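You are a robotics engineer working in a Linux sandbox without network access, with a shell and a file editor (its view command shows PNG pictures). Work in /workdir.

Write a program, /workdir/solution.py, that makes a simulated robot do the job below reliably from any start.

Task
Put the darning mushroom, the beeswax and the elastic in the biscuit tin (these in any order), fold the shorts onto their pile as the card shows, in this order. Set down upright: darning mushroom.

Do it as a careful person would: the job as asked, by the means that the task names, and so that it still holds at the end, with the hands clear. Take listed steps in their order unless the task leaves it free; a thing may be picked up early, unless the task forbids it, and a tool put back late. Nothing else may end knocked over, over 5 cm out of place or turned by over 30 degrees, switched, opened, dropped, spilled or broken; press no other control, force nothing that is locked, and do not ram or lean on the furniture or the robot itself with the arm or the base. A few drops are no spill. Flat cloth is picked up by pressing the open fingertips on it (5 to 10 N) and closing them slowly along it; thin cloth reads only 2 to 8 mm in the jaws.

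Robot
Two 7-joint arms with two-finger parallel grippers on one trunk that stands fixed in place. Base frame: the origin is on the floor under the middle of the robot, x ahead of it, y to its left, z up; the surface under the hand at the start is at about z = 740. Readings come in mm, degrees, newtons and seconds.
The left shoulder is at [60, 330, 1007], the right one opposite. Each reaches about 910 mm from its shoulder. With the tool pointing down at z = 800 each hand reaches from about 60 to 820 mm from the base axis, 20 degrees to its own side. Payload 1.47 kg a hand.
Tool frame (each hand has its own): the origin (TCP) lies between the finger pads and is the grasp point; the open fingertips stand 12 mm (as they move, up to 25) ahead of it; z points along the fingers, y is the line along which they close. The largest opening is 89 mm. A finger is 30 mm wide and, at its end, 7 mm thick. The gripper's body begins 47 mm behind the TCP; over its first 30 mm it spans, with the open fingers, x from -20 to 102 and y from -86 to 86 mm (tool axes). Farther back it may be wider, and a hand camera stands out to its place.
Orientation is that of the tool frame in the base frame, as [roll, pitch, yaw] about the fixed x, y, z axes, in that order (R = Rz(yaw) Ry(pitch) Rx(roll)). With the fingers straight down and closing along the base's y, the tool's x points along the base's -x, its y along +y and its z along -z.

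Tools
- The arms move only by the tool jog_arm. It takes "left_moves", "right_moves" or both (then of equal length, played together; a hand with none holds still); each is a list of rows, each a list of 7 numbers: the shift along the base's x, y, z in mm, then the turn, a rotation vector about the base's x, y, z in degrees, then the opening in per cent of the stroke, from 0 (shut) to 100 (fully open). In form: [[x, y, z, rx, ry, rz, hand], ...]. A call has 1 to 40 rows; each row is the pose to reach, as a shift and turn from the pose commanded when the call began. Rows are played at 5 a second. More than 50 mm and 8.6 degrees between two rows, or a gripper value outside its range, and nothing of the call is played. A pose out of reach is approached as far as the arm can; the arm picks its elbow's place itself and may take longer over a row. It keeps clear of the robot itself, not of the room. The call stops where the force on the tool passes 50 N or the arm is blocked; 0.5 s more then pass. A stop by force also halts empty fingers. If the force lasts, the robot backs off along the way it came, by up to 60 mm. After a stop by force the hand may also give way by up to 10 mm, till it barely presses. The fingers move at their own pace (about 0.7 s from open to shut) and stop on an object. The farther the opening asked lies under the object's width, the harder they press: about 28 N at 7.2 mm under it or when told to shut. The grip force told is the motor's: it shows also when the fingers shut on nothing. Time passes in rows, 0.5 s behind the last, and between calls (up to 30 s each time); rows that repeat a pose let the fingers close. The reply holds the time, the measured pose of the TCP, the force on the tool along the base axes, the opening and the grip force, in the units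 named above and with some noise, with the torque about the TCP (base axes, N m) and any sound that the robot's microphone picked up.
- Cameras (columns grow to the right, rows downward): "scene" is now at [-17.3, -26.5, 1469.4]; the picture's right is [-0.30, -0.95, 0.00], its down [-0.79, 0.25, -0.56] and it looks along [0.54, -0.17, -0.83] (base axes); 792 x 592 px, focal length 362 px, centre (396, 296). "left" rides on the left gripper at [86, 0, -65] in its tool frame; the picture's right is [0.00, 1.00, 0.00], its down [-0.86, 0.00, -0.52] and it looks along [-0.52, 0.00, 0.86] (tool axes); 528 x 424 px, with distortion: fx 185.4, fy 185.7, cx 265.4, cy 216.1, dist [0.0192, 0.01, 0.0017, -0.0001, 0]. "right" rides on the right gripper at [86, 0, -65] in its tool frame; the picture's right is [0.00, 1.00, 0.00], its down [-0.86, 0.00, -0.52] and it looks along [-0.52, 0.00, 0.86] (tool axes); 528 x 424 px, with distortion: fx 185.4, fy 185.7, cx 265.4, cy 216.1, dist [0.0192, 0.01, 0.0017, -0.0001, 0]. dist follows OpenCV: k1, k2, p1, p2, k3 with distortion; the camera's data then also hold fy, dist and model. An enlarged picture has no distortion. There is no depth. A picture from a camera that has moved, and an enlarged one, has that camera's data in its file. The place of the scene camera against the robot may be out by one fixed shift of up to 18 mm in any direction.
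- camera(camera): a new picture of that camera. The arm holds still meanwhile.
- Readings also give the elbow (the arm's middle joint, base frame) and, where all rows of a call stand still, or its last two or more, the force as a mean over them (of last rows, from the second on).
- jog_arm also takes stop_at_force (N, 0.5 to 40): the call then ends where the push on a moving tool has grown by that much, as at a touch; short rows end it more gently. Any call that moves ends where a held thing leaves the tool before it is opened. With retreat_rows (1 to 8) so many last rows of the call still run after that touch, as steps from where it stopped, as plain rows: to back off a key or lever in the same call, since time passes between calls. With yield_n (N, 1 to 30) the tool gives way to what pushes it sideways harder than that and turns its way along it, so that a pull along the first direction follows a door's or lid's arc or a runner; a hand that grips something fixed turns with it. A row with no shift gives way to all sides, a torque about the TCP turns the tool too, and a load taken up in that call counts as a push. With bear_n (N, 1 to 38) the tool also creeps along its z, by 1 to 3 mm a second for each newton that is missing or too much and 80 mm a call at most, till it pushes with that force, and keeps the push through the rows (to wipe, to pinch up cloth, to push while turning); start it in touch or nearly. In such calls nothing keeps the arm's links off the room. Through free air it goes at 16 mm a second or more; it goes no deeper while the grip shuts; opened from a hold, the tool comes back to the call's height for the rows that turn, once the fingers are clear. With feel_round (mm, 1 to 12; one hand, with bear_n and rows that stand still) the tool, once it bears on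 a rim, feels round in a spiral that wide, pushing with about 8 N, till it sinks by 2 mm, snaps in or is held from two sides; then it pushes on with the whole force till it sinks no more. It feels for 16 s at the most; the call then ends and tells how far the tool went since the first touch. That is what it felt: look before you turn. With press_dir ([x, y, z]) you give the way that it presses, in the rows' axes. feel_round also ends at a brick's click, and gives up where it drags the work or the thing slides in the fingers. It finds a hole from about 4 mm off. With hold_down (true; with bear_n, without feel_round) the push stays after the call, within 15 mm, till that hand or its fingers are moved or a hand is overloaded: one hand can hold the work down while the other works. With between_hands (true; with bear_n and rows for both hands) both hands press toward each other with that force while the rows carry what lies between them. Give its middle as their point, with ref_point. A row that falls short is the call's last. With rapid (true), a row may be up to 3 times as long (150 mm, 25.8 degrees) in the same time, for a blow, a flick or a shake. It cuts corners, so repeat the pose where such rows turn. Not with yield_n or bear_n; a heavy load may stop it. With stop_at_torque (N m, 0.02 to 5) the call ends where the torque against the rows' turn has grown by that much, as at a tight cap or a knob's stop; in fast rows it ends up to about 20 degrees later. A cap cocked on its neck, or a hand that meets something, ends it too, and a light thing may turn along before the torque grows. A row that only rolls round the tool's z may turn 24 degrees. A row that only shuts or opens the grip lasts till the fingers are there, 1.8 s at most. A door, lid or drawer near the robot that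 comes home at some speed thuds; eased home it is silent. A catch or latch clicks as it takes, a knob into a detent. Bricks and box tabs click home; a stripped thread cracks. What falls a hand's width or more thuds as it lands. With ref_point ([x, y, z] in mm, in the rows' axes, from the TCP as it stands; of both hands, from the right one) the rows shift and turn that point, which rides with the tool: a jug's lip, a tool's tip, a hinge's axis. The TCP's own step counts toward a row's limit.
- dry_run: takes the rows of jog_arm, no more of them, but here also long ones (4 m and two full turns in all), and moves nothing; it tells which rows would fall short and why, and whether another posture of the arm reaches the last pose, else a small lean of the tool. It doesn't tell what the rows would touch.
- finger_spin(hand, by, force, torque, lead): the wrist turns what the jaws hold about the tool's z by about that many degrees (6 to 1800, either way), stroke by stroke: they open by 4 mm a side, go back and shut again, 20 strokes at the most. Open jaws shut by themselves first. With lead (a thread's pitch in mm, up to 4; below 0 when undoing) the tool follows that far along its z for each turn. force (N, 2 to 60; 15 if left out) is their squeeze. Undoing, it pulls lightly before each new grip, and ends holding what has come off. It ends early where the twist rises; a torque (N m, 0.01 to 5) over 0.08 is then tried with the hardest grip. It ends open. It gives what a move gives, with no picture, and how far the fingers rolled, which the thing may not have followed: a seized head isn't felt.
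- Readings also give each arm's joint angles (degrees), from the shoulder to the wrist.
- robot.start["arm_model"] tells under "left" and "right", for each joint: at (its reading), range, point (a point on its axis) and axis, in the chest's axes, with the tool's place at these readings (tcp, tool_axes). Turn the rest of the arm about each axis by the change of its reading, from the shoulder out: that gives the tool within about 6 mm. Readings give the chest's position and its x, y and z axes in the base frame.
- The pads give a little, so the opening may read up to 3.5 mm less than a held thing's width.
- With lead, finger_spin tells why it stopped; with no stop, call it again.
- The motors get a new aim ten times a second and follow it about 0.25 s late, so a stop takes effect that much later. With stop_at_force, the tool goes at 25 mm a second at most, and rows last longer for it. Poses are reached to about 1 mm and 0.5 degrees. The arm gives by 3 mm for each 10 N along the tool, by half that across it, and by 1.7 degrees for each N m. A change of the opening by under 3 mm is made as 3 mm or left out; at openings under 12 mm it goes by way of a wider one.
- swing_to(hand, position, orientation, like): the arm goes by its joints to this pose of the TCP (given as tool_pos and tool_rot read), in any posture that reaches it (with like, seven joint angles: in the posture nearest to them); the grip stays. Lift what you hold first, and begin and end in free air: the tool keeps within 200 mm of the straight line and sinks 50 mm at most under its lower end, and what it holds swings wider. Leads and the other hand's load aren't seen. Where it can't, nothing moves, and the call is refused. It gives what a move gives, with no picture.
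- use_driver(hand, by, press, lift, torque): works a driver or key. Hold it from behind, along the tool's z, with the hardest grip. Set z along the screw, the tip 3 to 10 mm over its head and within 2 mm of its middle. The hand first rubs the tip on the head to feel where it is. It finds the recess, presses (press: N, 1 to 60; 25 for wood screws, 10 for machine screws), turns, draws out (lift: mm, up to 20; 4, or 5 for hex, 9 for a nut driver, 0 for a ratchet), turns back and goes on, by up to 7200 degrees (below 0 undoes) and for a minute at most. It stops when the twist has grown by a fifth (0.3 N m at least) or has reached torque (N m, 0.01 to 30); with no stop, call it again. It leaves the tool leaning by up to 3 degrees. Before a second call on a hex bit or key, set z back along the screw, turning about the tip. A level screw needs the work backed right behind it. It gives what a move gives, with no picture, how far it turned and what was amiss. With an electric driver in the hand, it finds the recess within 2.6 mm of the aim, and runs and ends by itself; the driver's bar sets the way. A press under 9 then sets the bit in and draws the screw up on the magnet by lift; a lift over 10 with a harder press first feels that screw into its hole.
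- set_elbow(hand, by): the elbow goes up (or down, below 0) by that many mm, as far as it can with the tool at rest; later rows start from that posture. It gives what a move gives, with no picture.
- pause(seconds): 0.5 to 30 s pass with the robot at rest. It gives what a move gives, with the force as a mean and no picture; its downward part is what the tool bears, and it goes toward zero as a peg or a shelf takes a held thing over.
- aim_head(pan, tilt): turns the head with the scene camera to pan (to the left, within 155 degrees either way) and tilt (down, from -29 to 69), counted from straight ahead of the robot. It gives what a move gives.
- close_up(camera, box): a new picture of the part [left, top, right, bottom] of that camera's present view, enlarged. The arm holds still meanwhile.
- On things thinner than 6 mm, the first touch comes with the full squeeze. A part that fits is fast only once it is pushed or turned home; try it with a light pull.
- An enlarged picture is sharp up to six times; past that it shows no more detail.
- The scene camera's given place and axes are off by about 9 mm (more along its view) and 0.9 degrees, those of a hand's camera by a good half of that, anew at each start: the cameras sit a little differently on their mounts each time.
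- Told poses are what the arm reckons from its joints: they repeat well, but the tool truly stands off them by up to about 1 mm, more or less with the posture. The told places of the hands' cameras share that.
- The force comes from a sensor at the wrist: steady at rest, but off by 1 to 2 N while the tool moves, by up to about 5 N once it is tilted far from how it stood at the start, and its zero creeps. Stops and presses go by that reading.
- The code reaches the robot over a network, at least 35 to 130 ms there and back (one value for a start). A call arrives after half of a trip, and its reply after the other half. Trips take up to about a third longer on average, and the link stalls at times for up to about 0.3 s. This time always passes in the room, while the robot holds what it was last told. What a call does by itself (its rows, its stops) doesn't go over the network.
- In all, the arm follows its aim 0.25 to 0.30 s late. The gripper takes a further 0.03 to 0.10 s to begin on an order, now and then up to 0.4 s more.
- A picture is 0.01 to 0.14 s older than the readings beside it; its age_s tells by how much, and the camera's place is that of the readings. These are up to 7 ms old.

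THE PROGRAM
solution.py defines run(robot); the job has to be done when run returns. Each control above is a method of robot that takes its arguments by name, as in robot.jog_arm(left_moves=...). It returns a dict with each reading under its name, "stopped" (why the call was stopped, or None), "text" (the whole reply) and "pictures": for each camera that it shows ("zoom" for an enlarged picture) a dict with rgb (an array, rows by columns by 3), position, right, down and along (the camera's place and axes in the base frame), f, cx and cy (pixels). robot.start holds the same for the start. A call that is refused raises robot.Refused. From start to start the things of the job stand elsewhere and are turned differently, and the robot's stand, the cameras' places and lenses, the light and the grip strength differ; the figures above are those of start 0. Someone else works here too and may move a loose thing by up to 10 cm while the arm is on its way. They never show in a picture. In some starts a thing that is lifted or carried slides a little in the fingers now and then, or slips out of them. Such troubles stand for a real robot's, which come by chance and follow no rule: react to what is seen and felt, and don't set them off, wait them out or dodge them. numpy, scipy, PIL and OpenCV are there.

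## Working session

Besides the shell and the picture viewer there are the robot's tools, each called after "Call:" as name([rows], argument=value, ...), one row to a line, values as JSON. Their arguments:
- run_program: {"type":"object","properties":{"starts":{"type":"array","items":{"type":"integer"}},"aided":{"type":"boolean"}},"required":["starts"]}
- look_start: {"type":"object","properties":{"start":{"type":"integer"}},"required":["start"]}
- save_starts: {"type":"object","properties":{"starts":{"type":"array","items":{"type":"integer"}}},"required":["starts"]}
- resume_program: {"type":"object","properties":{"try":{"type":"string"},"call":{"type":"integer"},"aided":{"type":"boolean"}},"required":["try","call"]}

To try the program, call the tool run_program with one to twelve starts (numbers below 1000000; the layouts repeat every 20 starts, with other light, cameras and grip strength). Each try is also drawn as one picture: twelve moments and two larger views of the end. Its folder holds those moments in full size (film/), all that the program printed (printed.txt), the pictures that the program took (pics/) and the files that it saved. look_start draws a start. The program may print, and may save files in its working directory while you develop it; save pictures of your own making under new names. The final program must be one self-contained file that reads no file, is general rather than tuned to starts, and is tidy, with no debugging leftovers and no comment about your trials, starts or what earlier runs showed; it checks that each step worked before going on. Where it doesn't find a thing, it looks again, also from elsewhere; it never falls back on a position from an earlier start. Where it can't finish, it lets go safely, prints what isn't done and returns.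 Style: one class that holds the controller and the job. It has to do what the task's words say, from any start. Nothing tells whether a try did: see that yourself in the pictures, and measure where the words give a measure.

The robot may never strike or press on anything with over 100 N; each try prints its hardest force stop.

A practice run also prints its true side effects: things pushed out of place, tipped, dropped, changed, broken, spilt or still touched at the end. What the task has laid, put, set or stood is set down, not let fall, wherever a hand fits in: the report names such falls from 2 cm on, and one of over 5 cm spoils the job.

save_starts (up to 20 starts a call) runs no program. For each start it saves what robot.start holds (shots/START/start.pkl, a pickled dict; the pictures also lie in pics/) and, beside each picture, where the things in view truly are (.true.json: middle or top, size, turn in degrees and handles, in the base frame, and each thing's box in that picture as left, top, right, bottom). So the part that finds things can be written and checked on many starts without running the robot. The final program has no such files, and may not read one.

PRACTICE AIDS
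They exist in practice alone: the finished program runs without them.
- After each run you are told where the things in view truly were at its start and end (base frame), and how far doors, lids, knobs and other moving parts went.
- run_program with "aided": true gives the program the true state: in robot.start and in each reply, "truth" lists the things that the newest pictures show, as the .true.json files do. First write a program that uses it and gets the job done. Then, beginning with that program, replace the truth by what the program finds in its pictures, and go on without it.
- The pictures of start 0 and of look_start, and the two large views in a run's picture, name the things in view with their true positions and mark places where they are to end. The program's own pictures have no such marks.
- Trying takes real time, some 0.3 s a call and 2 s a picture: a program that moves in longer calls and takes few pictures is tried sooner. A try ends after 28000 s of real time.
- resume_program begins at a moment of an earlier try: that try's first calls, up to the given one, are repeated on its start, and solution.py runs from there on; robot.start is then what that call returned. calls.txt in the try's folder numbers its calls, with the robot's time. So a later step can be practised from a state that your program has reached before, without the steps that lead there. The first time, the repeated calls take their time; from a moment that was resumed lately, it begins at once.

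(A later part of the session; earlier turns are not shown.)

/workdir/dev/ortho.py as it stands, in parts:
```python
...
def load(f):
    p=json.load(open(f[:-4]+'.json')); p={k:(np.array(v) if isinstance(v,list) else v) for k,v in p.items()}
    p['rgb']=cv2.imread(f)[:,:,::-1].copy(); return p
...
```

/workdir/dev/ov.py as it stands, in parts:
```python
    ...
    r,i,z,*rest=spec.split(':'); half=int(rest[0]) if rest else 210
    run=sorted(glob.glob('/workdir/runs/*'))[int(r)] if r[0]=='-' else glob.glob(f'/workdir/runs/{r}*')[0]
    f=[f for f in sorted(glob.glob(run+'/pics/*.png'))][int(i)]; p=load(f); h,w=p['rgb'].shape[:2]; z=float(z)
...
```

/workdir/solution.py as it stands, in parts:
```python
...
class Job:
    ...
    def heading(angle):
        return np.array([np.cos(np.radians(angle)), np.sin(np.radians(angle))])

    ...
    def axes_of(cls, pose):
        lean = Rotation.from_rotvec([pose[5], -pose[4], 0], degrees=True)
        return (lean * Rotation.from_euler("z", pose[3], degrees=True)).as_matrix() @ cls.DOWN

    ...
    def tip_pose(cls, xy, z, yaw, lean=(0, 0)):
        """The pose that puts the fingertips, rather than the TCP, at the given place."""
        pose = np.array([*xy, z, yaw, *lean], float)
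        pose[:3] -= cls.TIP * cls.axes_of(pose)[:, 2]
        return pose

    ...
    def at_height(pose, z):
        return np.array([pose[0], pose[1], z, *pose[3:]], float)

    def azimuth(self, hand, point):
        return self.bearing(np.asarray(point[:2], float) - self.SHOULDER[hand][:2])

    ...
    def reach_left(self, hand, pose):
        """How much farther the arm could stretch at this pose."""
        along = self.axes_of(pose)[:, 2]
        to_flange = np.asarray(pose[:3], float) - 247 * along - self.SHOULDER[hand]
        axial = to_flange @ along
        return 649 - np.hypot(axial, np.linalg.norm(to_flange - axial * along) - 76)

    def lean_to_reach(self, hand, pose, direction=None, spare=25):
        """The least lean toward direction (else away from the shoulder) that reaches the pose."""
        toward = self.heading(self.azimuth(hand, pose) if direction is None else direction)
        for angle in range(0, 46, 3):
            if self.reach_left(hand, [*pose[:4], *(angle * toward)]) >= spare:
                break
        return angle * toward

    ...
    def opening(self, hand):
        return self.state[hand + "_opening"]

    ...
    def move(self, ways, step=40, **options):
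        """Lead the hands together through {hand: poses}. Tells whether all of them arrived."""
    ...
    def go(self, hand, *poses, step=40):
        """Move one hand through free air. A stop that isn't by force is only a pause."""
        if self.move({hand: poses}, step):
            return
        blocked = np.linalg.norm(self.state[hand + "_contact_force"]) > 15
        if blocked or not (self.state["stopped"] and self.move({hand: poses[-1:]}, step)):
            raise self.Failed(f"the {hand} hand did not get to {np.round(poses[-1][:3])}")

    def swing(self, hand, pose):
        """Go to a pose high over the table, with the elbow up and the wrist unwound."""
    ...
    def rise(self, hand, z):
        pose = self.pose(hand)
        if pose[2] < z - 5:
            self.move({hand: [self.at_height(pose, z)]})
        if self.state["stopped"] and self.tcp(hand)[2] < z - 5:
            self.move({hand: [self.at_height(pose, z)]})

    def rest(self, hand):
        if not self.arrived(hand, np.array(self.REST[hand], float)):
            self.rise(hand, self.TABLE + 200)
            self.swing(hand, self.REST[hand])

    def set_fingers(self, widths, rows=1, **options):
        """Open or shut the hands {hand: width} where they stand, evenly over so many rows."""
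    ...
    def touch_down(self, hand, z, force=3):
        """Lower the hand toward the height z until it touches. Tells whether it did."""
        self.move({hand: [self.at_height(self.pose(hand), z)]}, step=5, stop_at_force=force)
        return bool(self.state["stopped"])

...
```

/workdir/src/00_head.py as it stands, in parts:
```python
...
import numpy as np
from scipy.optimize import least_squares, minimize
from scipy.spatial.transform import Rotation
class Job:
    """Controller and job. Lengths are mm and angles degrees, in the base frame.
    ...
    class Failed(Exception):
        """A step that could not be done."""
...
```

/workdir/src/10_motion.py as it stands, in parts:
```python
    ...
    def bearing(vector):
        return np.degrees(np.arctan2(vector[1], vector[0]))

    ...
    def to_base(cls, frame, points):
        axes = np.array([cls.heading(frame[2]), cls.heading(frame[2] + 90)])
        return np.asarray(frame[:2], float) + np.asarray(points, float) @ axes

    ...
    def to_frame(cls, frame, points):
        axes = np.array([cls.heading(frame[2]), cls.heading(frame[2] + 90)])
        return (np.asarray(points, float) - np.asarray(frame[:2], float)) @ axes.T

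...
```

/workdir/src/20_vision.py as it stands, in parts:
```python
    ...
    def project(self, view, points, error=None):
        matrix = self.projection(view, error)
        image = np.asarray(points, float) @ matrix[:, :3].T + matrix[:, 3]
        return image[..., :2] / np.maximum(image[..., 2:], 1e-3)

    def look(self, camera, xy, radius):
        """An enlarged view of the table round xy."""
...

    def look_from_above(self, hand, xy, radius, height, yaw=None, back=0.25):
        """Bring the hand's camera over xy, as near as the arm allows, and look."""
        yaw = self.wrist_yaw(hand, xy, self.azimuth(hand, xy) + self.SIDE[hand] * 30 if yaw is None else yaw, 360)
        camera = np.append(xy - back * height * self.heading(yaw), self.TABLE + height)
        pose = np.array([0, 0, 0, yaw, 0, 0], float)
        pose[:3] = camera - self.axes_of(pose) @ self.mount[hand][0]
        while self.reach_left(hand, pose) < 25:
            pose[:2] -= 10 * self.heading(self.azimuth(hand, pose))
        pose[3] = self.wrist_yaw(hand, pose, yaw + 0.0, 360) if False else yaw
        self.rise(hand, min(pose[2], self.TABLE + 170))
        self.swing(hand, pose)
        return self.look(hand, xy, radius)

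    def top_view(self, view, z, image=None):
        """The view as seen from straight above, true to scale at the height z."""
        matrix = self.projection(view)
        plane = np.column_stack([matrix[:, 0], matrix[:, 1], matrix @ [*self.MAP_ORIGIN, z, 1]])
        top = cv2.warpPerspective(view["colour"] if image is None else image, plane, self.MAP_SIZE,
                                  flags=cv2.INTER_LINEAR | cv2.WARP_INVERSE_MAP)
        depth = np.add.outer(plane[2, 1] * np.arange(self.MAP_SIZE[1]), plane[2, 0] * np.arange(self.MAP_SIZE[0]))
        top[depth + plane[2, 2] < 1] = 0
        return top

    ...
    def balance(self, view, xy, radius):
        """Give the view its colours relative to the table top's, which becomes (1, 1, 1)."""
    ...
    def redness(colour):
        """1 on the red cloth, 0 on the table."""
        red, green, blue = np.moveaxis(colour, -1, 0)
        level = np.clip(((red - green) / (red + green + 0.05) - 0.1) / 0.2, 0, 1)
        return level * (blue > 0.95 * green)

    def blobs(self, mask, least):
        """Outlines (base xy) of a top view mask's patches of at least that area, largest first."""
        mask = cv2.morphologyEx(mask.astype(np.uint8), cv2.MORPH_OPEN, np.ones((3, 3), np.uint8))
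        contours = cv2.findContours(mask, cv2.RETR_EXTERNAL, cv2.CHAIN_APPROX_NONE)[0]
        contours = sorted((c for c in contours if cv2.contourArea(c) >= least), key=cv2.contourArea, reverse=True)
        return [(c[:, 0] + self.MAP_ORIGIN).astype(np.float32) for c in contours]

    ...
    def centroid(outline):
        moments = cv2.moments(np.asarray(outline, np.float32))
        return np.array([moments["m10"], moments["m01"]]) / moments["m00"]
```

View /workdir/view/m.png

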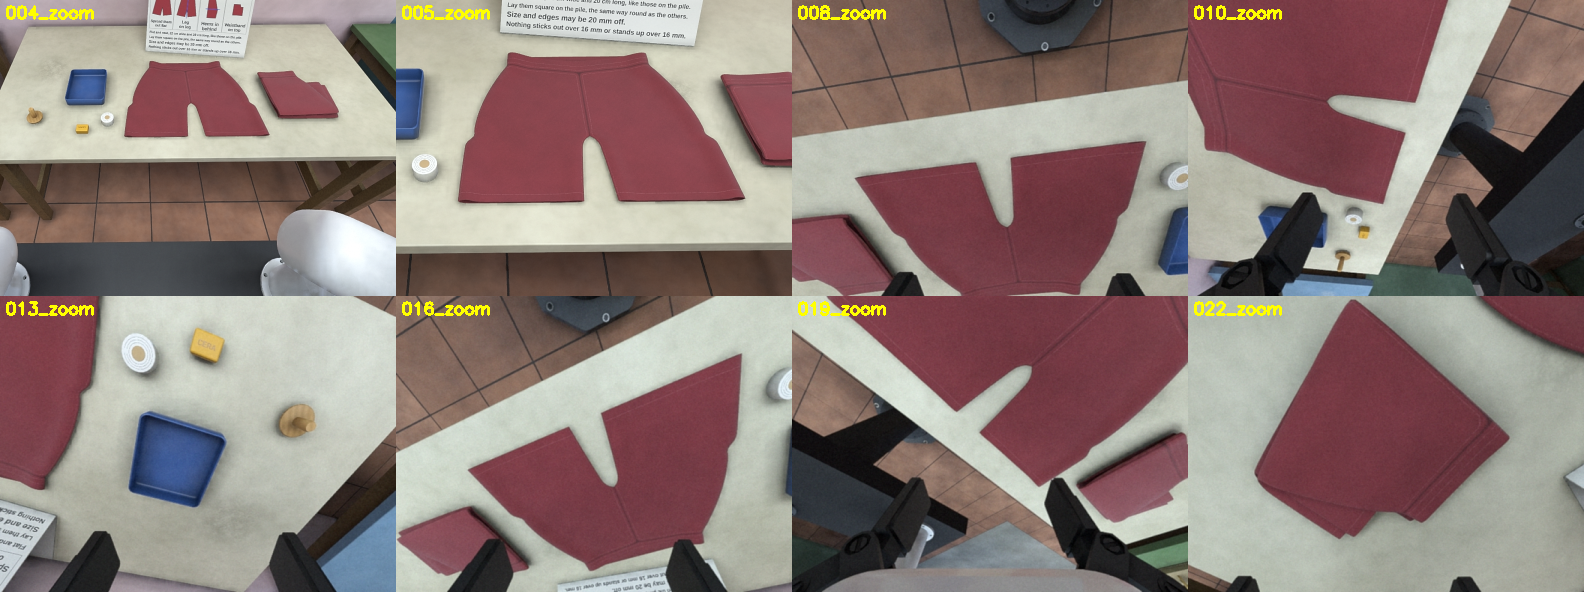

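```bash
cd /workdir; cat > src/25_calib.py <<'E'
    def fit_cameras(self, views, marks):
        """Find each camera's mounting error from the cloth corners that the views share.

        The marks are corners in the top view of the first view.
        """
        z, half, search = self.TABLE + 4, 22, 45
        tops = [self.top_view(view, z, self.redness(view["colour"]) + 1) for view in views]
        sightings = []
        for index, mark in enumerate(marks):
            column, row = (mark - self.MAP_ORIGIN).astype(int)
            patch = cv2.getRectSubPix(tops[0], (2 * half + 1,) * 2, (float(column), float(row)))
            for view, top in zip(views, tops):
                window = cv2.getRectSubPix(top, (2 * (half + search) + 1,) * 2, (float(column), float(row)))
                misfit, _, place, _ = cv2.minMaxLoc(cv2.matchTemplate(window, patch, cv2.TM_SQDIFF))
                if misfit < 0.025 * patch.size:
                    sightings.append((index, view, self.project(view, [*(mark + place - search), z])))
        cameras = list(self.camera_error)
        spread = np.array([[14] * 3 + [0.8] * 3 if camera == "scene" else [4] * 3 + [0.45] * 3
                           for camera in cameras])

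        def misfits(unknown):
            errors, points = unknown[:18].reshape(3, 6), unknown[18:].reshape(-1, 3)
            terms = [(errors / spread).ravel(), (points[:, 2] - z) / 1.5, (points[:, :2] - marks).ravel() / 100]
            for index, view, pixel in sightings:
                seen = self.project(view, points[index], errors[cameras.index(view["camera"])])
                distance = (points[index] - view["position"]) @ view["along"]
                terms.append((seen - pixel) * distance / view["f"] / 0.8)
            return np.concatenate(terms)

        start = np.concatenate([np.zeros(18), np.column_stack([marks, np.full(len(marks), z)]).ravel()])
        solution = least_squares(misfits, start, loss="soft_l1", f_scale=2.0, max_nfev=40).x
        for camera, error in zip(cameras, solution[:18].reshape(3, 6)):
            if sum(view["camera"] == camera for _, view, _ in sightings) >= 4:
                self.camera_error[camera] = error
        return sightings, misfits(solution)

    def garment_frame(self, outline):
        """The frame of spread-out shorts, and their outline in it."""
        corners = cv2.boxPoints(cv2.minAreaRect(outline))
        sides = sorted(zip(corners, np.roll(corners, -1, axis=0)), key=lambda s: -np.linalg.norm(s[1] - s[0]))

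        def gap(side):
            return -sum(cv2.pointPolygonTest(outline, corner.tolist(), True) for corner in side)

        first, second = min(sides[:2], key=gap)
        middle = (first + second) / 2
        frame = np.array([*middle, self.bearing(corners.mean(axis=0) - middle)])
        for _ in range(2):
            shape = self.to_frame(frame, outline)
            hem = shape[(shape[:, 0] < 12) & (abs(shape[:, 1]) > 60) & (abs(shape[:, 1]) < 0.85 * shape[:, 1].max())]
            slope, offset = np.polyfit(hem[:, 1], hem[:, 0], 1)
            sideways = self.centroid(shape)[1]
            frame = np.array([*self.to_base(frame, [offset, sideways]), frame[2] - np.degrees(np.arctan(slope))])
        return frame, self.to_frame(frame, outline)

    def leg_marks(self, outline):
        """The hems' corners, the crotch and the outer bends of the legs."""
        frame, shape = self.garment_frame(outline)
        marks = []
        for side in (1, -1):
            u, v = shape[:, 0], side * shape[:, 1]
            marks += [np.argmax(v - u), np.argmin(np.where(v > 0, u + v, np.inf)),
                      np.argmax(np.where(u < 0.45 * u.max(), v + 0.4 * u, -np.inf))]
        marks.append(np.argmax(np.where((abs(v) < 30) & (u < 0.7 * u.max()), u, -np.inf)))
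        return outline[marks].astype(float)

E
cat > dev/off.py <<'E'
import sys,pickle,glob,numpy as np,cv2,types
src=''.join(open(f).read() for f in sorted(glob.glob('/workdir/src/[0-9]*.py')))
exec(compile(src,'sol','exec'))
def job(n=0):
    r=types.SimpleNamespace(start=pickle.load(open(f'/workdir/shots/{n%20}/start.pkl','rb')),Refused=Exception)
    return Job(r)
def show(j,top,c,half=(200,200),s=1.5,pts=(),lines=()):
    x0,y0=(np.array(c)-half-j.MAP_ORIGIN).astype(int)
    im=cv2.getRectSubPix(top.astype('f4'),(2*half[0]+1,2*half[1]+1),tuple(float(v) for v in np.round(np.array(c)-j.MAP_ORIGIN)))
    im=np.clip(im*200,0,255).astype('u1')
    if im.ndim==2: im=cv2.cvtColor(im,cv2.COLOR_GRAY2RGB)
    im=cv2.resize(im.transpose(1,0,2)[::-1,::-1,::-1].copy(),None,fx=s,fy=s,interpolation=cv2.INTER_CUBIC)
    def px(p): p=np.array(p,float); return (int((np.round(c[1])+half[1]-p[1]+.5)*s),int((np.round(c[0])+half[0]-p[0]+.5)*s))
    for p in pts: cv2.drawMarker(im,px(p),(0,255,0),cv2.MARKER_CROSS,9,1)
    for l in lines: cv2.polylines(im,[np.array([px(p) for p in l])],True,(255,255,0),1)
    return im
def grid(ims,n,f='/workdir/view/o.png'):
    ims=list(ims)
    while len(ims)%n: ims.append(ims[0]*0)
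    cv2.imwrite(f,np.vstack([np.hstack(ims[i:i+n]) for i in range(0,len(ims),n)]))
E
cat > dev/t_cal.py <<'E'
exec(open('/workdir/dev/off.py').read())
import time
np.set_printoptions(precision=1,suppress=True,linewidth=150)
ims=[]
for f in sorted(glob.glob('runs/011_*/views.pkl')):
    n=int(f.split('start')[1].split('/')[0]); j=job(n); V,t1,t0=pickle.load(open(f,'rb'))
    T=[t for t in t0 if t['name']=='red shorts'][0]; c=np.array(T['centre'][:2])
    for v in V: j.balance(v,c,330)
    t=time.time()
    b=j.blobs(j.redness(j.top_view(V[1],744))>.5,60000)[0]; m=j.leg_marks(b)
    S,r=j.fit_cameras([V[1],V[2],V[3],V[5],V[6]],m)
    print(n,len(S),'rms',np.std(r[18+21:]).round(2),round(time.time()-t,1),{k:v for k,v in j.camera_error.items()})
    for k in (1,2,5):
        b=j.blobs(j.redness(j.top_view(V[k],744))>.5,60000)[0]; fr,sh=j.garment_frame(b)
        print('   ',V[k]['camera'],fr-[T['own_corners'][0][0],c[1],0],sh.max(0),sh.min(0))
    P=[t for t in t1 if t['name'].startswith('folded')][0]; j.balance(V[7],np.array(P['centre'][:2]),200)
    F=[*P['centre'][:2],P['yaw']+90]
    top=j.top_view(V[7],768); top=np.clip(top*1.6,0,2)
    ims.append(show(j,top,P['centre'][:2],(150,150),1.7,[P['centre'][:2]],[j.to_base(F,[[a*109.5,b*121] for a,b in((1,1),(1,-1),(-1,-1),(-1,1))])]))
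grid(ims,3)
E
python3 dev/t_cal.py
```

```text
0 29 rms 0.52 1.0 {'scene': array([ 5.7,  4.8, 12.2,  0.4,  0.6,  0.2]), 'right': array([ 3.8,  1.8, -2. , -0.2, -0. ,  0.2]), 'left': array([-4.4,  1.8,  7.5, -0.3, -0.3,  0. ])}
    scene [ 1. -0. -0.] [374. 238.] [  -0.9 -239. ]
    left [ 1.5  4.6 -0.2] [371.1 234.5] [  -0.6 -243.5]
    right [ 1.3  0.7 -0.4] [371.8 238.4] [  -0.5 -238.7]
112 31 rms 0.45 0.8 {'scene': array([-14.9,   5.1,  -6.9,  -0.2,   0.2,  -0.2]), 'right': array([ 0.4,  4.4,  0.4, -0.3, -0.1,  0. ]), 'left': array([-0.9, -2.9, -1.1,  0.1, -0.3, -0.2])}
    scene [ 1.5 -0.3  0.2] [368.  237.3] [  -0.3 -238.7]
    left [ 1.5 -0.4  0.2] [371.9 238.4] [  -0.4 -237.6]
    right [1.6 0.2 0.2] [370.8 237.8] [  -0.4 -237.3]
210 30 rms 0.65 0.9 {'scene': array([  5.5,  -3.6, -11.5,   0. ,   0.3,   0.9]), 'right': array([ 1.4, -5.4,  0.9, -0.3, -0.1,  1.1]), 'left': array([-1.1,  0.6,  3. ,  0.1, -0. ,  1.2])}
    scene [-0.5  1.8 -0.8] [371.7 234.5] [  -0.6 -237.7]
    left [-0.   8.7 -0.7] [370.6 229.4] [  -0.5 -244.7]
    right [-0.2  1.5 -0.6] [367.9 236.6] [  -0.6 -237.5]
22 31 rms 0.94 0.7 {'scene': array([ 3. ,  8.1, -0.1, -0.3,  0. , -0.7]), 'right': array([ 6.4, -0.7, -3.8, -0. ,  0.2, -0.4]), 'left': array([-4.3, -0.3, -5.5,  0.4,  0.4, -0.3])}
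    scene [ 0.3 -0.7  0.5] [372.  237.7] [  -0.6 -239.4]
    left [-0.3  6.6  0.7] [372.8 231.4] [  -0.6 -246.7]
    right [ 1.7 -0.   0.5] [371.5 238. ] [  -0.6 -238.1]Traceback (most recent call last):
  File "/workdir/dev/t_cal.py", line 16, in <module>
    P=[t for t in t1 if t['name'].startswith('folded')][0]; j.balance(V[7],np.array(P['centre'][:2]),200)
      ~~~~~~~~~~~~~~~~~~~~~~~~~~~~~~~~~~~~~~~~~~~~~~~~~^^^
IndexError: list index out of range
```

View /workdir/view/o.png

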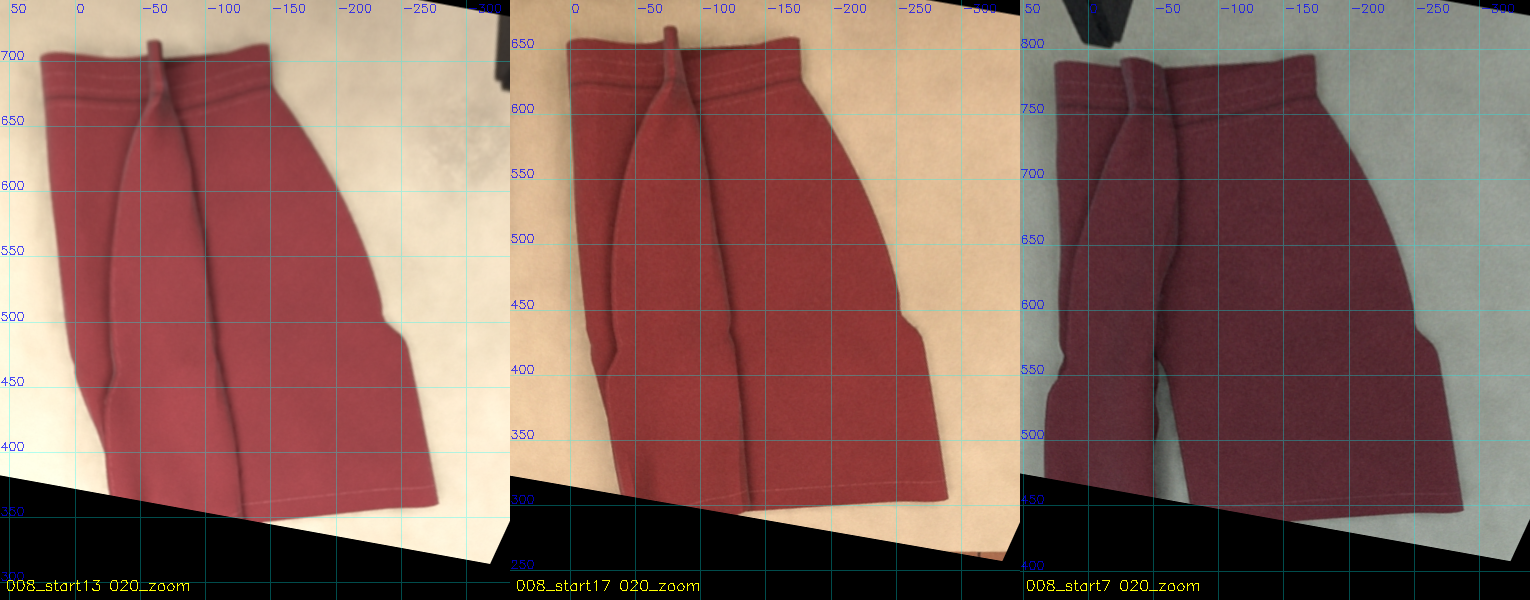

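```bash
cd /workdir; sed -i "s/    P=\[t for t in t1 if t\['name'\].startswith('folded')\]\[0\]; /    if n==22: continue\n    P=[t for t in t1 if t['name'].startswith('folded')][0]; /" dev/t_cal.py; python3 dev/t_cal.py | tail -8
```

```text
43 31 rms 0.83 0.9 {'scene': array([-5. , -8. , 15.1,  0.2, -0. ,  0.3]), 'right': array([ 4.5, -2.6, -2.7, -1. , -0.3, -0.4]), 'left': array([-0.7, -0.2, -7.1, -0.5, -0.6, -0.2])}
    scene [ 1.2 -1.9  0.2] [370.2 238.9] [  -0.8 -238.1]
    left [ 2. -2.  0.] [367. 240.] [  -0. -238.]
    right [ 1.  -2.1  0. ] [371.  239.1] [  -0.  -236.9]
7 31 rms 0.54 1.2 {'scene': array([-12.8, -10.9,  -6.5,   0. ,   0.3,   0.5]), 'right': array([ 1.7,  2.1, -4.4, -0. ,  0.1,  0.1]), 'left': array([ 2.2, -3.8,  4.8,  0.1, -0.5, -0.2])}
    scene [ 0.5 -1.   0.2] [376. 240.] [  -0.7 -240.1]
    left [ 0.5  0.1 -0.2] [377.  239.9] [  -0.3 -242.1]
    right [ 0.5 -0.5 -0.2] [375.  240.5] [  -0.4 -239.5]
```

View /workdir/view/o.png

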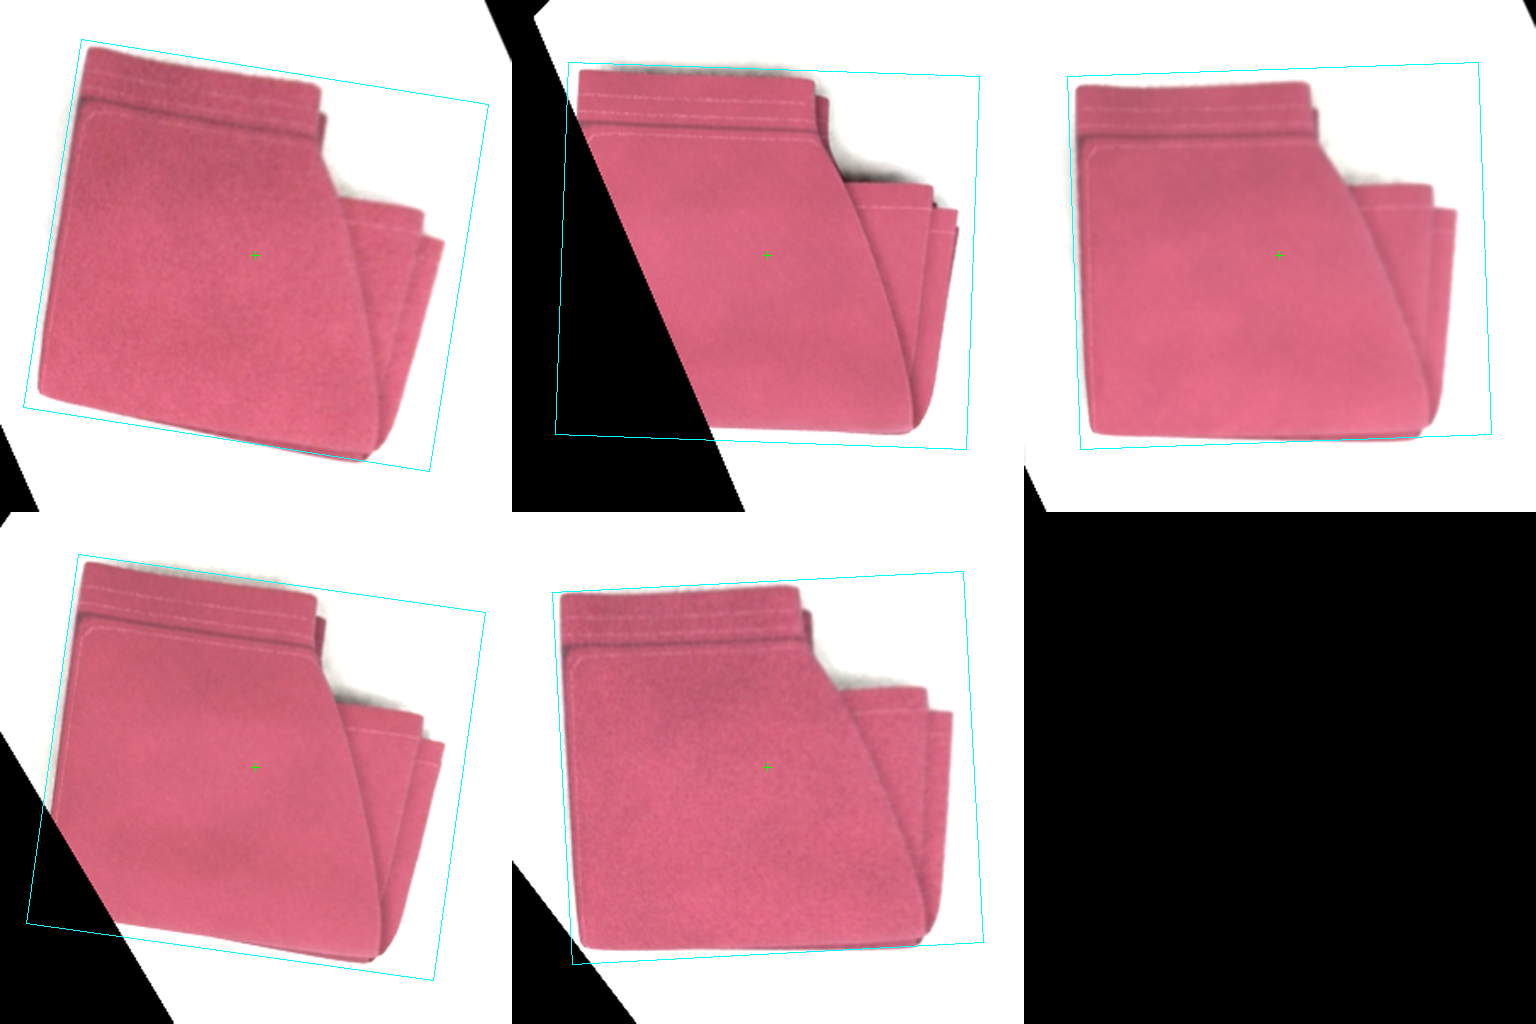

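```bash
cd /workdir; python3 - <<'E'
s=open('src/20_vision.py').read()
a=s.index('    def look_from_above'); b=s.index('    def top_view')
s=s[:a]+'''    def look_from_above(self, hand, xy, radius, height, turn=35):
        """Bring the hand's camera over xy, as near as the arm allows, and look.

        The hand is turned inward by turn from the direction in which the arm points.
        """
        yaw = self.azimuth(hand, xy) + self.SIDE[hand] * turn
        camera = np.append(xy - 0.1 * height * self.heading(yaw), self.TABLE + height)
        for lean in range(-16, 17, 4):
            pose = np.array([0, 0, 0, yaw, *(lean * self.heading(yaw))])
            pose[:3] = camera - self.axes_of(pose) @ self.mount[hand][0]
            if self.reach_left(hand, pose) >= 25:
                break
            camera[:2] -= 22 * self.heading(self.azimuth(hand, xy))
        while self.reach_left(hand, pose) < 25:
            pose[:2] -= 10 * self.heading(self.azimuth(hand, pose))
        self.rise(hand, min(pose[2], self.TABLE + 170))
        self.swing(hand, pose)
        return self.look(hand, xy, radius)

'''+s[b:]
open('src/20_vision.py','w').write(s)
E
cat > src/30_survey.py <<'E'
    def cloth_outlines(self, view, z):
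        return self.blobs(self.redness(self.top_view(view, z)) > 0.5, 15000)

    def cloth_near(self, view, xy, z):
        """The outline of the red cloth at or nearest to xy."""
        outlines = self.cloth_outlines(view, z)
        if not outlines:
            raise self.Failed("no cloth in sight where it should be")
        return max(outlines, key=lambda outline: cv2.pointPolygonTest(outline, np.asarray(xy).tolist(), True))

    def calibrate(self):
        """Look at the spread shorts with all three cameras and bring these into agreement."""
        for hand in self.SIDE:
            self.rest(hand)
        middle = self.centroid(self.cloth_outlines(self.look("scene", np.array([580.0, -200.0]), 650), self.TABLE)[0])
        views = [self.look("scene", middle, 340)]
        marks = self.leg_marks(self.cloth_near(views[0], middle, self.TABLE + 4))
        for hand in self.SIDE:
            for height, turn in ((380, 40), (290, 150)):
                views.append(self.look_from_above(hand, marks.mean(axis=0), 270, height, turn))
            self.rest(hand)
        self.fit_cameras(views, marks)
        return middle

E
cat > src/50_fold.py <<'E'
    # ------------------------------------------------------------------ the shorts

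    def pinch(self, poses, width, force=7):
        """Press the open fingertips {hand: pose} on the cloth and close them slowly along it."""
        for hand in poses:
            self.grip[hand] = 100 * width / self.STROKE
        if not self.move({hand: [pose + [0, 0, 70, 0, 0, 0], pose + [0, 0, 22, 0, 0, 0]]
                          for hand, pose in poses.items()}):
            raise self.Failed("the hands did not get over the cloth")
        for hand, pose in poses.items():
            if not self.touch_down(hand, pose[2] - 15):
                raise self.Failed("the fingertips felt nothing under them")
        self.set_fingers({hand: 0 for hand in poses}, rows=8, bear_n=force, press_dir=[0, 0, -1])
        self.set_fingers({hand: 0 for hand in poses})

    def fit_outline(self, field, points, normals, guess, shift=45, turn=10):
        """The frame near guess that lays an outline on the edge of the cloth, and how well."""
        def score(frame, image, gap):
            inside, outside = (self.to_base(frame, points + side * gap * normals) - self.MAP_ORIGIN for side in (-1, 1))
            return np.mean(np.maximum(0, map_coordinates(image, inside.T[::-1], order=1)
                                      - map_coordinates(image, outside.T[::-1], order=1)))

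        coarse, fine = (cv2.GaussianBlur(field, (0, 0), sigma) for sigma in (3.5, 2))
        steps = np.arange(-shift, shift + 1, 5)
        best = max((guess + (dx, dy, angle) for dx in steps for dy in steps for angle in range(-turn, turn + 1, 2)),
                   key=lambda frame: score(frame, coarse, 6))
        fit = minimize(lambda frame: -score(frame, fine, 2.5), best, method="Nelder-Mead",
                       options={"initial_simplex": best + np.vstack([np.zeros(3), np.diag([3, 3, 1])]), "xatol": 0.1})
        return fit.x, score(fit.x, field, 5)

    @staticmethod
    def edge_points(shape):
        """Points along an outline, with their outward normals."""
        tangents = np.roll(shape, -5, axis=0) - np.roll(shape, 5, axis=0)
        normals = tangents[:, ::-1] * [1, -1] / np.linalg.norm(tangents, axis=1, keepdims=True)
        normals *= np.sign(cv2.contourArea(shape.astype(np.float32), True))
        return shape[::6], normals[::6]

    def fold_leg_on_leg(self, frame, shape):
        """Lift the left edge by both corners, draw the shorts to where both arms reach, lay it over."""
        P = self.P
        length = shape[abs(shape[:, 1]) < 40, 0].max()
        holds = {"left": P['hu'], "right": length - P['wu']}
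        edges = {hand: abs(shape[abs(shape[:, 0] - u) < 4, 1]).max() for hand, u in holds.items()}
        pinches = {}
        for hand, u in holds.items():
            xy = self.to_base(frame, [u, edges[hand] - P['in'][hand]])
            upright = self.tip_pose(xy, self.TABLE + 3, frame[2])
            pinches[hand] = self.tip_pose(xy, self.TABLE + 3, frame[2], self.lean_to_reach(hand, upright + [0, 0, 70, 0, 0, 0], frame[2], spare=45))
        leans = {hand: np.linalg.norm(pose[4:]) for hand, pose in pinches.items()}

        def carried(hand, axis, angle):
            """Where the hand is when the left half has turned by angle about the middle seam."""
            radius = edges[hand] - P['short'][hand]
            height = radius + P['high'][hand]
            lean = leans[hand] * self.heading(axis[2])
            if hand == "left":
                lean = np.interp(angle, [0, 90, 130, 180], [0, 35, 35, P['lean']]) * self.heading(axis[2] - 90)
            xy = self.to_base(axis, [holds[hand], radius * np.cos(np.radians(angle))])
            return self.tip_pose(xy, self.TABLE + 4 + max(height * np.sin(np.radians(angle)), P['end'][hand]), axis[2], lean)

        for hand, pose in pinches.items():
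            self.swing(hand, self.at_height(pose, self.TABLE + 170) - [40 * (hand == 'right'), 0, 0, 0, 0, 0])
        self.pinch(pinches, 45)
        self.say('pinched')
        waist = self.to_base(frame, [length, 0])
        waist += [-25, np.clip(-60 - waist[1], 30, 230)]
        goal = np.array([*(waist - length * self.heading(-14)), -14])
        frame = np.array([*self.to_base(frame, [0, 15]), frame[2]])
        stages = ((15, 0.15), (30, 0.4), (45, 0.7), (58, 0.95), (72, 1), (90, 1))
        if not self.move({hand: [carried(hand, frame + part * (goal - frame), angle) for angle, part in stages]
                          for hand in holds}, step=25):
            raise self.Failed("the left half could not be lifted")
        points, normals = self.edge_points(shape)
        lower = points[:, 1] < -25
        view = self.look("scene", self.to_base(goal, [length / 2, -110]), 280)
        frame, quality = self.fit_outline(self.redness(self.top_view(view, self.TABLE + 4)), points[lower], normals[lower], goal)
        self.say(f'apex goal {goal.round(1)} fit {frame.round(1)} {quality:.2f} corner {self.to_base(frame,[0,-240]).round()}')
        if not self.move({hand: [carried(hand, frame, angle) for angle in (105, 120, 135, 150, 165, 180)]
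                          for hand in holds}, step=20):
            raise self.Failed("the left half could not be laid over")
        self.say('down')
        self.set_fingers({hand: 30 for hand in holds}, rows=3)
        self.move({hand: [self.pose(hand) + [0, 0, 70, 0, 0, 0]] for hand in holds})
        self.go('left', self.pose('left') + [0, 150, 100, 0, 0, 0])
        self.rest("left")
        return frame, length

E
sed -i 's/^from scipy.optimize/from scipy.ndimage import map_coordinates\nfrom scipy.optimize/' src/00_head.py
cat > dev/devjob.py <<'E'

import pickle,time,os,traceback
class Spy:
    def __init__(s,r): s.r=r; s.start=r.start; s.Refused=r.Refused; s.truth=r.start.get('truth',[]); s.n=0; s.log=open('log.txt','w'); s.t0=time.time(); s.views=[]
    def __getattr__(s,name):
        def f(**kw):
            try: r=getattr(s.r,name)(**kw)
            except s.Refused as e: print('REFUSED',name,e); raise
            s.n+=1
            if r.get('truth'): s.truth=r['truth']
            if name in('jog_arm','swing_to'):
                print(s.n,name,r['clock'],f'rt={time.time()-s.t0:.0f}',{k:v for k,v in kw.items() if 'moves' not in k and name=='jog_arm'},*[f"{h[0]} {r[h+'_tool_pos']} F{r[h+'_contact_force']} o{r[h+'_opening']} g{r[h+'_gripper_force']} {[int(j) for j in r[h+'_joint angles']]}" for h in('left','right') if h+'_moves' in kw or kw.get('hand')==h],(r['stopped'] or '')[:90],file=s.log,flush=True)
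                for l in r['text'].split('\n'):
                    if ':' not in l[:45] or 'reach' in l or 'sound' in l or 'heard' in l or 'micro' in l: print('!!',s.n,l[:200])
            return r
        return f
class DevJob(Job):
    P=dict(hu=30,wu=22,short=dict(left=16,right=14),high=dict(left=6,right=-3),end=dict(left=10,right=13),lean=22)
    P['in']=dict(left=3,right=1)
    def __init__(s,robot): super().__init__(Spy(robot))
    def cloth(s):
        for t in s.robot.truth:
            if t['name']=='red shorts': return t
    def say(s,tag):
        t=s.cloth()
        print(s.robot.n,tag,f"t={s.state['clock']} op={s.opening('left')},{s.opening('right')}",*([f"c={[int(x) for x in t['centre']]} top={t['top_z']:.0f}",str([[int(x) for x in c] for c in t['own_corners']]+[[int(x) for x in t['neck']]]).replace(' ','')] if t else []))
    def keep(s,name,**kw):
        for v in kw.values():
            if isinstance(v,dict): v.pop('colour',None)
        pickle.dump(dict(kw,err=s.camera_error,mount=s.mount,lens=s.lens,truth=s.robot.truth,n=s.robot.n),open(name+'.pkl','wb'))
    def load(s,f):
        k=pickle.load(open(f,'rb')); s.camera_error=k['err']; s.mount=k['mount']; s.lens=k['lens']
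        for h in s.SIDE: s.grip[h]=0 if s.state[h+'_gripper_force']>5 else min(100,s.opening(h)/.888)
        return k
    def __new__(cls,robot):
        if set(robot.start['pictures'])!={'left','right','scene'}:
            import copy; b=pickle.load(open('/workdir/shots/0/start.pkl','rb'))['pictures']; robot.start['pictures']=b
        return object.__new__(cls)
E
cat > dev/mk2.sh <<'E'
#!/bin/bash
cd /workdir; cat src/[0-9]*.py dev/devjob.py - > solution.py; python3 -m py_compile solution.py
E
chmod +x dev/mk2.sh
cat > dev/r_f1.py <<'E'
def run(robot):
    j=DevJob(robot); m=j.calibrate()
    frame,shape=j.garment_frame(j.cloth_near(j.look('scene',m,340),m,744))
    frame,length=j.fold_leg_on_leg(frame,shape)
    c=j.to_base(frame,[length/2,-110])
    v=j.look_from_above('right',c,230,380); j.say('fold1'); j.keep('f1',view=v,frame=frame,shape=shape,length=length,c=c)
E
dev/mk2.sh < dev/r_f1.py
cat > dev/vf.py <<'E'
exec(open('/workdir/dev/off.py').read())
import os
# vf.py run_prefix name z half
ims=[]; z=float(sys.argv[3]); h=int(sys.argv[4])
for r in sys.argv[1].split(','):
  if r=='-': r=os.path.basename(sorted(glob.glob('/workdir/runs/*'))[-1])[:3]
  for f in sorted(glob.glob(f'/workdir/runs/{r}_*/{sys.argv[2]}.pkl')):
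    k=pickle.load(open(f,'rb')); j=job(); j.camera_error=k['err']; v=k['view']; j.balance(v,k['c'],h)
    top=j.top_view(v,z); red=j.redness(top)>.5; top=top*(0.8/np.median(top[red][:,0])); top=np.where(red[...,None],top[...,:1]**2*1.5*np.array([1,.62,.62],'f4'),top*.6)
    T=[t for t in k['truth'] if t['name']=='red shorts']
    im=show(j,top,k['c'],(h,int(h*.85)),290/h,[c[:2] for c in T[0]['own_corners']]+[T[0]['neck'][:2]] if T else [],k.get('lines',[]))
    cv2.putText(im,f.split('/')[-2]+' '+f.split('/')[-1][:-4],(5,20),0,.6,(255,0,0),2); ims.append(im)
grid(ims,min(len(ims),3 if len(ims)<7 else 4))
E
```

```text
(no output)
```

Call:
run_program(starts=[7,13,17,8], aided=true)

```text
start 7: the program crashed; ended at 58 s after 25 calls; force stops 0; side effects: school shorts is still touched; picture: runs/012_start7/film.png
truly, at the start (base frame, mm): darning mushroom middle [559.0, 373.0, 768.0], turned -109.0 degrees; biscuit tin top [695.0, 205.0, 744.0], turned -90.0 degrees; beeswax middle [507.0, 201.0, 750.0], turned 89.0 degrees; elastic middle [544.0, 119.0, 753.0], turned -4.0 degrees; red shorts middle [659.0, -180.0, 743.0], its own corners (two of the hem, then the upper outer ends) [[478.0, 60.0, 748.0], [478.0, -420.0, 748.0], [842.0, -328.0, 748.0], [841.0, -36.0, 752.0]], the middle of its top edge [842.0, -180.0, 742.0], 100% lying open; biscuit tin middle [695.0, 205.0, 757.0], turned -90.0 degrees
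truly, at the end (base frame, mm): darning mushroom middle [559.0, 373.0, 768.0], turned -109.0 degrees; biscuit tin top [695.0, 205.0, 744.0], turned -90.0 degrees; beeswax middle [507.0, 201.0, 750.0], turned 89.0 degrees; elastic middle [544.0, 119.0, 753.0], turned -4.0 degrees; red shorts middle [638.0, -139.0, 765.0], its own corners (two of the hem, then the upper outer ends) [[457.0, -199.0, 868.0], [448.0, -262.0, 746.0], [813.0, -191.0, 749.0], [811.0, -145.0, 808.0]], the middle of its top edge [823.0, -60.0, 757.0], 49% lying open; card middle [991.0, -242.0, 873.0], turned -97.0 degrees; biscuit tin middle [695.0, 205.0, 757.0], turned -90.0 degrees; folded red shorts middle [655.0, -581.0, 763.0], turned -87.0 degrees
!! 18 left joints allow a turn about the tool's z of: [60.0, -360.0]
!! 18 right joints allow a turn about the tool's z of: [360.0, -70.0]
!! 19 left joints allow a turn about the tool's z of: [60.0, -360.0]
!! 20 right joints allow a turn about the tool's z of: [360.0, -70.0]
!! 21 left joints allow a turn about the tool's z of: [60.0, -360.0]
!! 21 right joints allow a turn about the tool's z of: [360.0, -70.0]
!! 22 left joints allow a turn about the tool's z of: [60.0, -360.0]
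!! 22 right joints allow a turn about the tool's z of: [360.0, -70.0]
22 pinched t=49.2 op=2.2,4.8 c=[664, -165, 743] top=760 [[482,54,744],[487,-409,747],[849,-308,746],[833,-22,754],[846,-160,742]]
!! 23 left joints allow a turn about the tool's z of: [50.0, -130.0]
!! 23 right joints allow a turn about the tool's z of: [340.0, -70.0]
24 apex goal [463.7  26.8 -14. ] fit [460.8 -23.2  -3. ] 0.96 corner [ 448. -263.] t=53.9 op=2.2,4.4 c=[639, -76, 795] top=979 [[469,31,967],[448,-262,746],[813,-191,749],[812,-47,871],[824,-46,744]]
!! 25 left hand out of reach, approached as far as the arm can: row 15 (row 15: the arm would meet the other arm; short by 18.0 mm and 1.0 degrees)
!! 25 left joints allow a turn about the tool's z of: [70.0, -110.0]
!! 25 right joints allow a turn about the tool's z of: [0.0, -70.0]
Traceback (most recent call last):
  File "solution.py", line 523, in run
    frame,length=j.fold_leg_on_leg(frame,shape)
                 ~~~~~~~~~~~~~~~~~^^^^^^^^^^^^^
  File "solution.py", line 474, in fold_leg_on_leg
    raise self.Failed("the left half could not be laid over")
<run_path>.Job.Failed: the left half could not be laid over

start 13: the program crashed; ended at 48 s after 23 calls; force stops 0; side effects: school shorts is still touched; picture: runs/012_start13/film.png
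truly, at the start (base frame, mm): darning mushroom middle [368.0, 395.0, 768.0], turned 82.0 degrees; biscuit tin top [595.0, 255.0, 744.0], turned -90.0 degrees; beeswax middle [451.0, 305.0, 750.0], turned 122.0 degrees; elastic middle [339.0, 233.0, 753.0], turned 135.0 degrees; red shorts middle [559.0, -130.0, 743.0], its own corners (two of the hem, then the upper outer ends) [[378.0, 110.0, 748.0], [378.0, -370.0, 748.0], [742.0, -278.0, 748.0], [741.0, 15.0, 752.0]], the middle of its top edge [742.0, -130.0, 742.0], 100% lying open; biscuit tin middle [595.0, 255.0, 757.0], turned -90.0 degrees
truly, at the end (base frame, mm): darning mushroom middle [368.0, 395.0, 768.0], turned 82.0 degrees; biscuit tin top [595.0, 255.0, 744.0], turned -90.0 degrees; beeswax middle [451.0, 305.0, 750.0], turned 122.0 degrees; elastic middle [339.0, 233.0, 753.0], turned 135.0 degrees; red shorts middle [540.0, -78.0, 793.0], its own corners (two of the hem, then the upper outer ends) [[366.0, 32.0, 964.0], [356.0, -270.0, 746.0], [718.0, -188.0, 749.0], [713.0, -55.0, 866.0]], the middle of its top edge [725.0, -42.0, 744.0], 60% lying open; card middle [880.0, -24.0, 873.0], turned -89.0 degrees; biscuit tin middle [595.0, 255.0, 757.0], turned -90.0 degrees
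!! 18 left joints allow a turn about the tool's z of: [20.0, -360.0]
!! 18 right joints allow a turn about the tool's z of: [350.0, -50.0]
!! 19 left joints allow a turn about the tool's z of: [30.0, -360.0]
!! 20 right joints allow a turn about the tool's z of: [350.0, -50.0]
!! 21 left joints allow a turn about the tool's z of: [30.0, -360.0]
!! 21 right joints allow a turn about the tool's z of: [350.0, -50.0]
!! 22 left joints allow a turn about the tool's z of: [30.0, -360.0]
!! 22 right joints allow a turn about the tool's z of: [350.0, -50.0]
22 pinched t=43.9 op=7.1,7.1 c=[565, -115, 743] top=759 [[382,107,746],[388,-360,746],[750,-258,746],[740,24,750],[747,-110,742]]
!! 23 left joints allow a turn about the tool's z of: [60.0, -360.0]
!! 23 right joints allow a turn about the tool's z of: [340.0, -50.0]
Traceback (most recent call last):
  File "solution.py", line 523, in run
    frame,length=j.fold_leg_on_leg(frame,shape)
                 ~~~~~~~~~~~~~~~~~^^^^^^^^^^^^^
  File "solution.py", line 466, in fold_leg_on_leg
    raise self.Failed("the left half could not be lifted")
<run_path>.Job.Failed: the left half could not be lifted

start 17: the program crashed; ended at 50 s after 23 calls; force stops 0; side effects: school shorts is still touched; picture: runs/012_start17/film.png
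truly, at the start (base frame, mm): darning mushroom middle [492.0, 324.0, 768.0], turned 0.0 degrees; biscuit tin top [545.0, 155.0, 744.0], turned -90.0 degrees; beeswax middle [368.0, 285.0, 750.0], turned 178.0 degrees; elastic middle [356.0, 171.0, 753.0], turned 140.0 degrees; red shorts middle [509.0, -230.0, 743.0], its own corners (two of the hem, then the upper outer ends) [[328.0, 10.0, 748.0], [328.0, -470.0, 748.0], [692.0, -378.0, 748.0], [691.0, -86.0, 752.0]], the middle of its top edge [692.0, -230.0, 742.0], 100% lying open; biscuit tin middle [545.0, 155.0, 757.0], turned -90.0 degrees; card middle [800.0, -105.0, 873.0], turned -89.0 degrees
truly, at the end (base frame, mm): darning mushroom middle [492.0, 324.0, 768.0], turned 0.0 degrees; biscuit tin top [545.0, 155.0, 744.0], turned -90.0 degrees; beeswax middle [368.0, 285.0, 750.0], turned 178.0 degrees; elastic middle [356.0, 171.0, 753.0], turned 140.0 degrees; red shorts middle [485.0, -79.0, 794.0], its own corners (two of the hem, then the upper outer ends) [[314.0, 33.0, 963.0], [292.0, -261.0, 746.0], [658.0, -195.0, 749.0], [662.0, -53.0, 872.0]], the middle of its top edge [671.0, -50.0, 745.0], 60% lying open; card middle [800.0, -105.0, 873.0], turned -89.0 degrees; biscuit tin middle [545.0, 155.0, 757.0], turned -90.0 degrees
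!! 18 left joints allow a turn about the tool's z of: [50.0, -350.0]
!! 18 right joints allow a turn about the tool's z of: [360.0, -30.0]
!! 19 left joints allow a turn about the tool's z of: [80.0, -350.0]
!! 20 right joints allow a turn about the tool's z of: [360.0, -40.0]
!! 21 left joints allow a turn about the tool's z of: [90.0, -350.0]
!! 21 right joints allow a turn about the tool's z of: [360.0, -40.0]
!! 22 left joints allow a turn about the tool's z of: [90.0, -350.0]
!! 22 right joints allow a turn about the tool's z of: [360.0, -40.0]
22 pinched t=44.9 op=6.4,6.8 c=[513, -216, 743] top=759 [[331,6,746],[336,-460,747],[698,-360,746],[690,-81,751],[695,-212,742]]
!! 23 left joints allow a turn about the tool's z of: [70.0, -360.0]
!! 23 right joints allow a turn about the tool's z of: [340.0, -50.0]
Traceback (most recent call last):
  File "solution.py", line 523, in run
    frame,length=j.fold_leg_on_leg(frame,shape)
                 ~~~~~~~~~~~~~~~~~^^^^^^^^^^^^^
  File "solution.py", line 466, in fold_leg_on_leg
    raise self.Failed("the left half could not be lifted")
<run_path>.Job.Failed: the left half could not be lifted

start 8: the program crashed; ended at 47 s after 23 calls; force stops 0; side effects: school shorts is still touched; picture: runs/012_start8/film.png
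truly, at the start (base frame, mm): darning mushroom middle [416.0, 80.0, 768.0], turned -116.0 degrees; biscuit tin top [595.0, 105.0, 744.0], turned -90.0 degrees; beeswax middle [556.0, 234.0, 750.0], turned 142.0 degrees; elastic middle [344.0, -22.0, 753.0], turned 81.0 degrees; red shorts middle [559.0, -280.0, 743.0], its own corners (two of the hem, then the upper outer ends) [[378.0, -40.0, 748.0], [378.0, -520.0, 748.0], [742.0, -428.0, 748.0], [741.0, -136.0, 752.0]], the middle of its top edge [742.0, -280.0, 742.0], 100% lying open; biscuit tin middle [595.0, 105.0, 757.0], turned -90.0 degrees
truly, at the end (base frame, mm): darning mushroom middle [416.0, 80.0, 768.0], turned -116.0 degrees; biscuit tin top [595.0, 105.0, 744.0], turned -90.0 degrees; beeswax middle [556.0, 234.0, 750.0], turned 142.0 degrees; elastic middle [344.0, -22.0, 753.0], turned 81.0 degrees; red shorts middle [542.0, -54.0, 784.0], its own corners (two of the hem, then the upper outer ends) [[390.0, 132.0, 933.0], [335.0, -254.0, 746.0], [704.0, -203.0, 747.0], [729.0, -5.0, 851.0]], the middle of its top edge [721.0, -57.0, 742.0], 77% lying open; biscuit tin middle [595.0, 105.0, 757.0], turned -90.0 degrees; card middle [896.0, -232.0, 873.0], turned -95.0 degrees
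!! 18 left joints allow a turn about the tool's z of: [80.0, -350.0]
!! 18 right joints allow a turn about the tool's z of: [360.0, -30.0]
!! 19 left joints allow a turn about the tool's z of: [80.0, -350.0]
!! 20 right joints allow a turn about the tool's z of: [360.0, -30.0]
!! 21 left joints allow a turn about the tool's z of: [80.0, -350.0]
!! 21 right joints allow a turn about the tool's z of: [360.0, -30.0]
!! 22 left joints allow a turn about the tool's z of: [80.0, -350.0]
!! 22 right joints allow a turn about the tool's z of: [360.0, -30.0]
22 pinched t=43.9 op=7.3,6.6 c=[563, -266, 743] top=759 [[381,-41,745],[385,-509,747],[747,-410,747],[740,-133,750],[745,-264,742]]
!! 23 right hand out of reach, approached as far as the arm can: row 12 (row 12: the arm is stretched; short by 7.0 mm and 1.0 degrees)
!! 23 left joints allow a turn about the tool's z of: [50.0, -360.0]
!! 23 right joints allow a turn about the tool's z of: [320.0, -40.0]
Traceback (most recent call last):
  File "solution.py", line 523, in run
    frame,length=j.fold_leg_on_leg(frame,shape)
                 ~~~~~~~~~~~~~~~~~^^^^^^^^^^^^^
  File "solution.py", line 466, in fold_leg_on_leg
    raise self.Failed("the left half could not be lifted")
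<run_path>.Job.Failed: the left half could not be lifted
```

```bash
cd /workdir; python3 dev/vf.py - f1 748 220
```

```text
Traceback (most recent call last):
  File "/workdir/dev/vf.py", line 13, in <module>
    grid(ims,min(len(ims),3 if len(ims)<7 else 4))
    ~~~~^^^^^^^^^^^^^^^^^^^^^^^^^^^^^^^^^^^^^^^^^^
  File "<string>", line 19, in grid
ZeroDivisionError: integer modulo by zero
```

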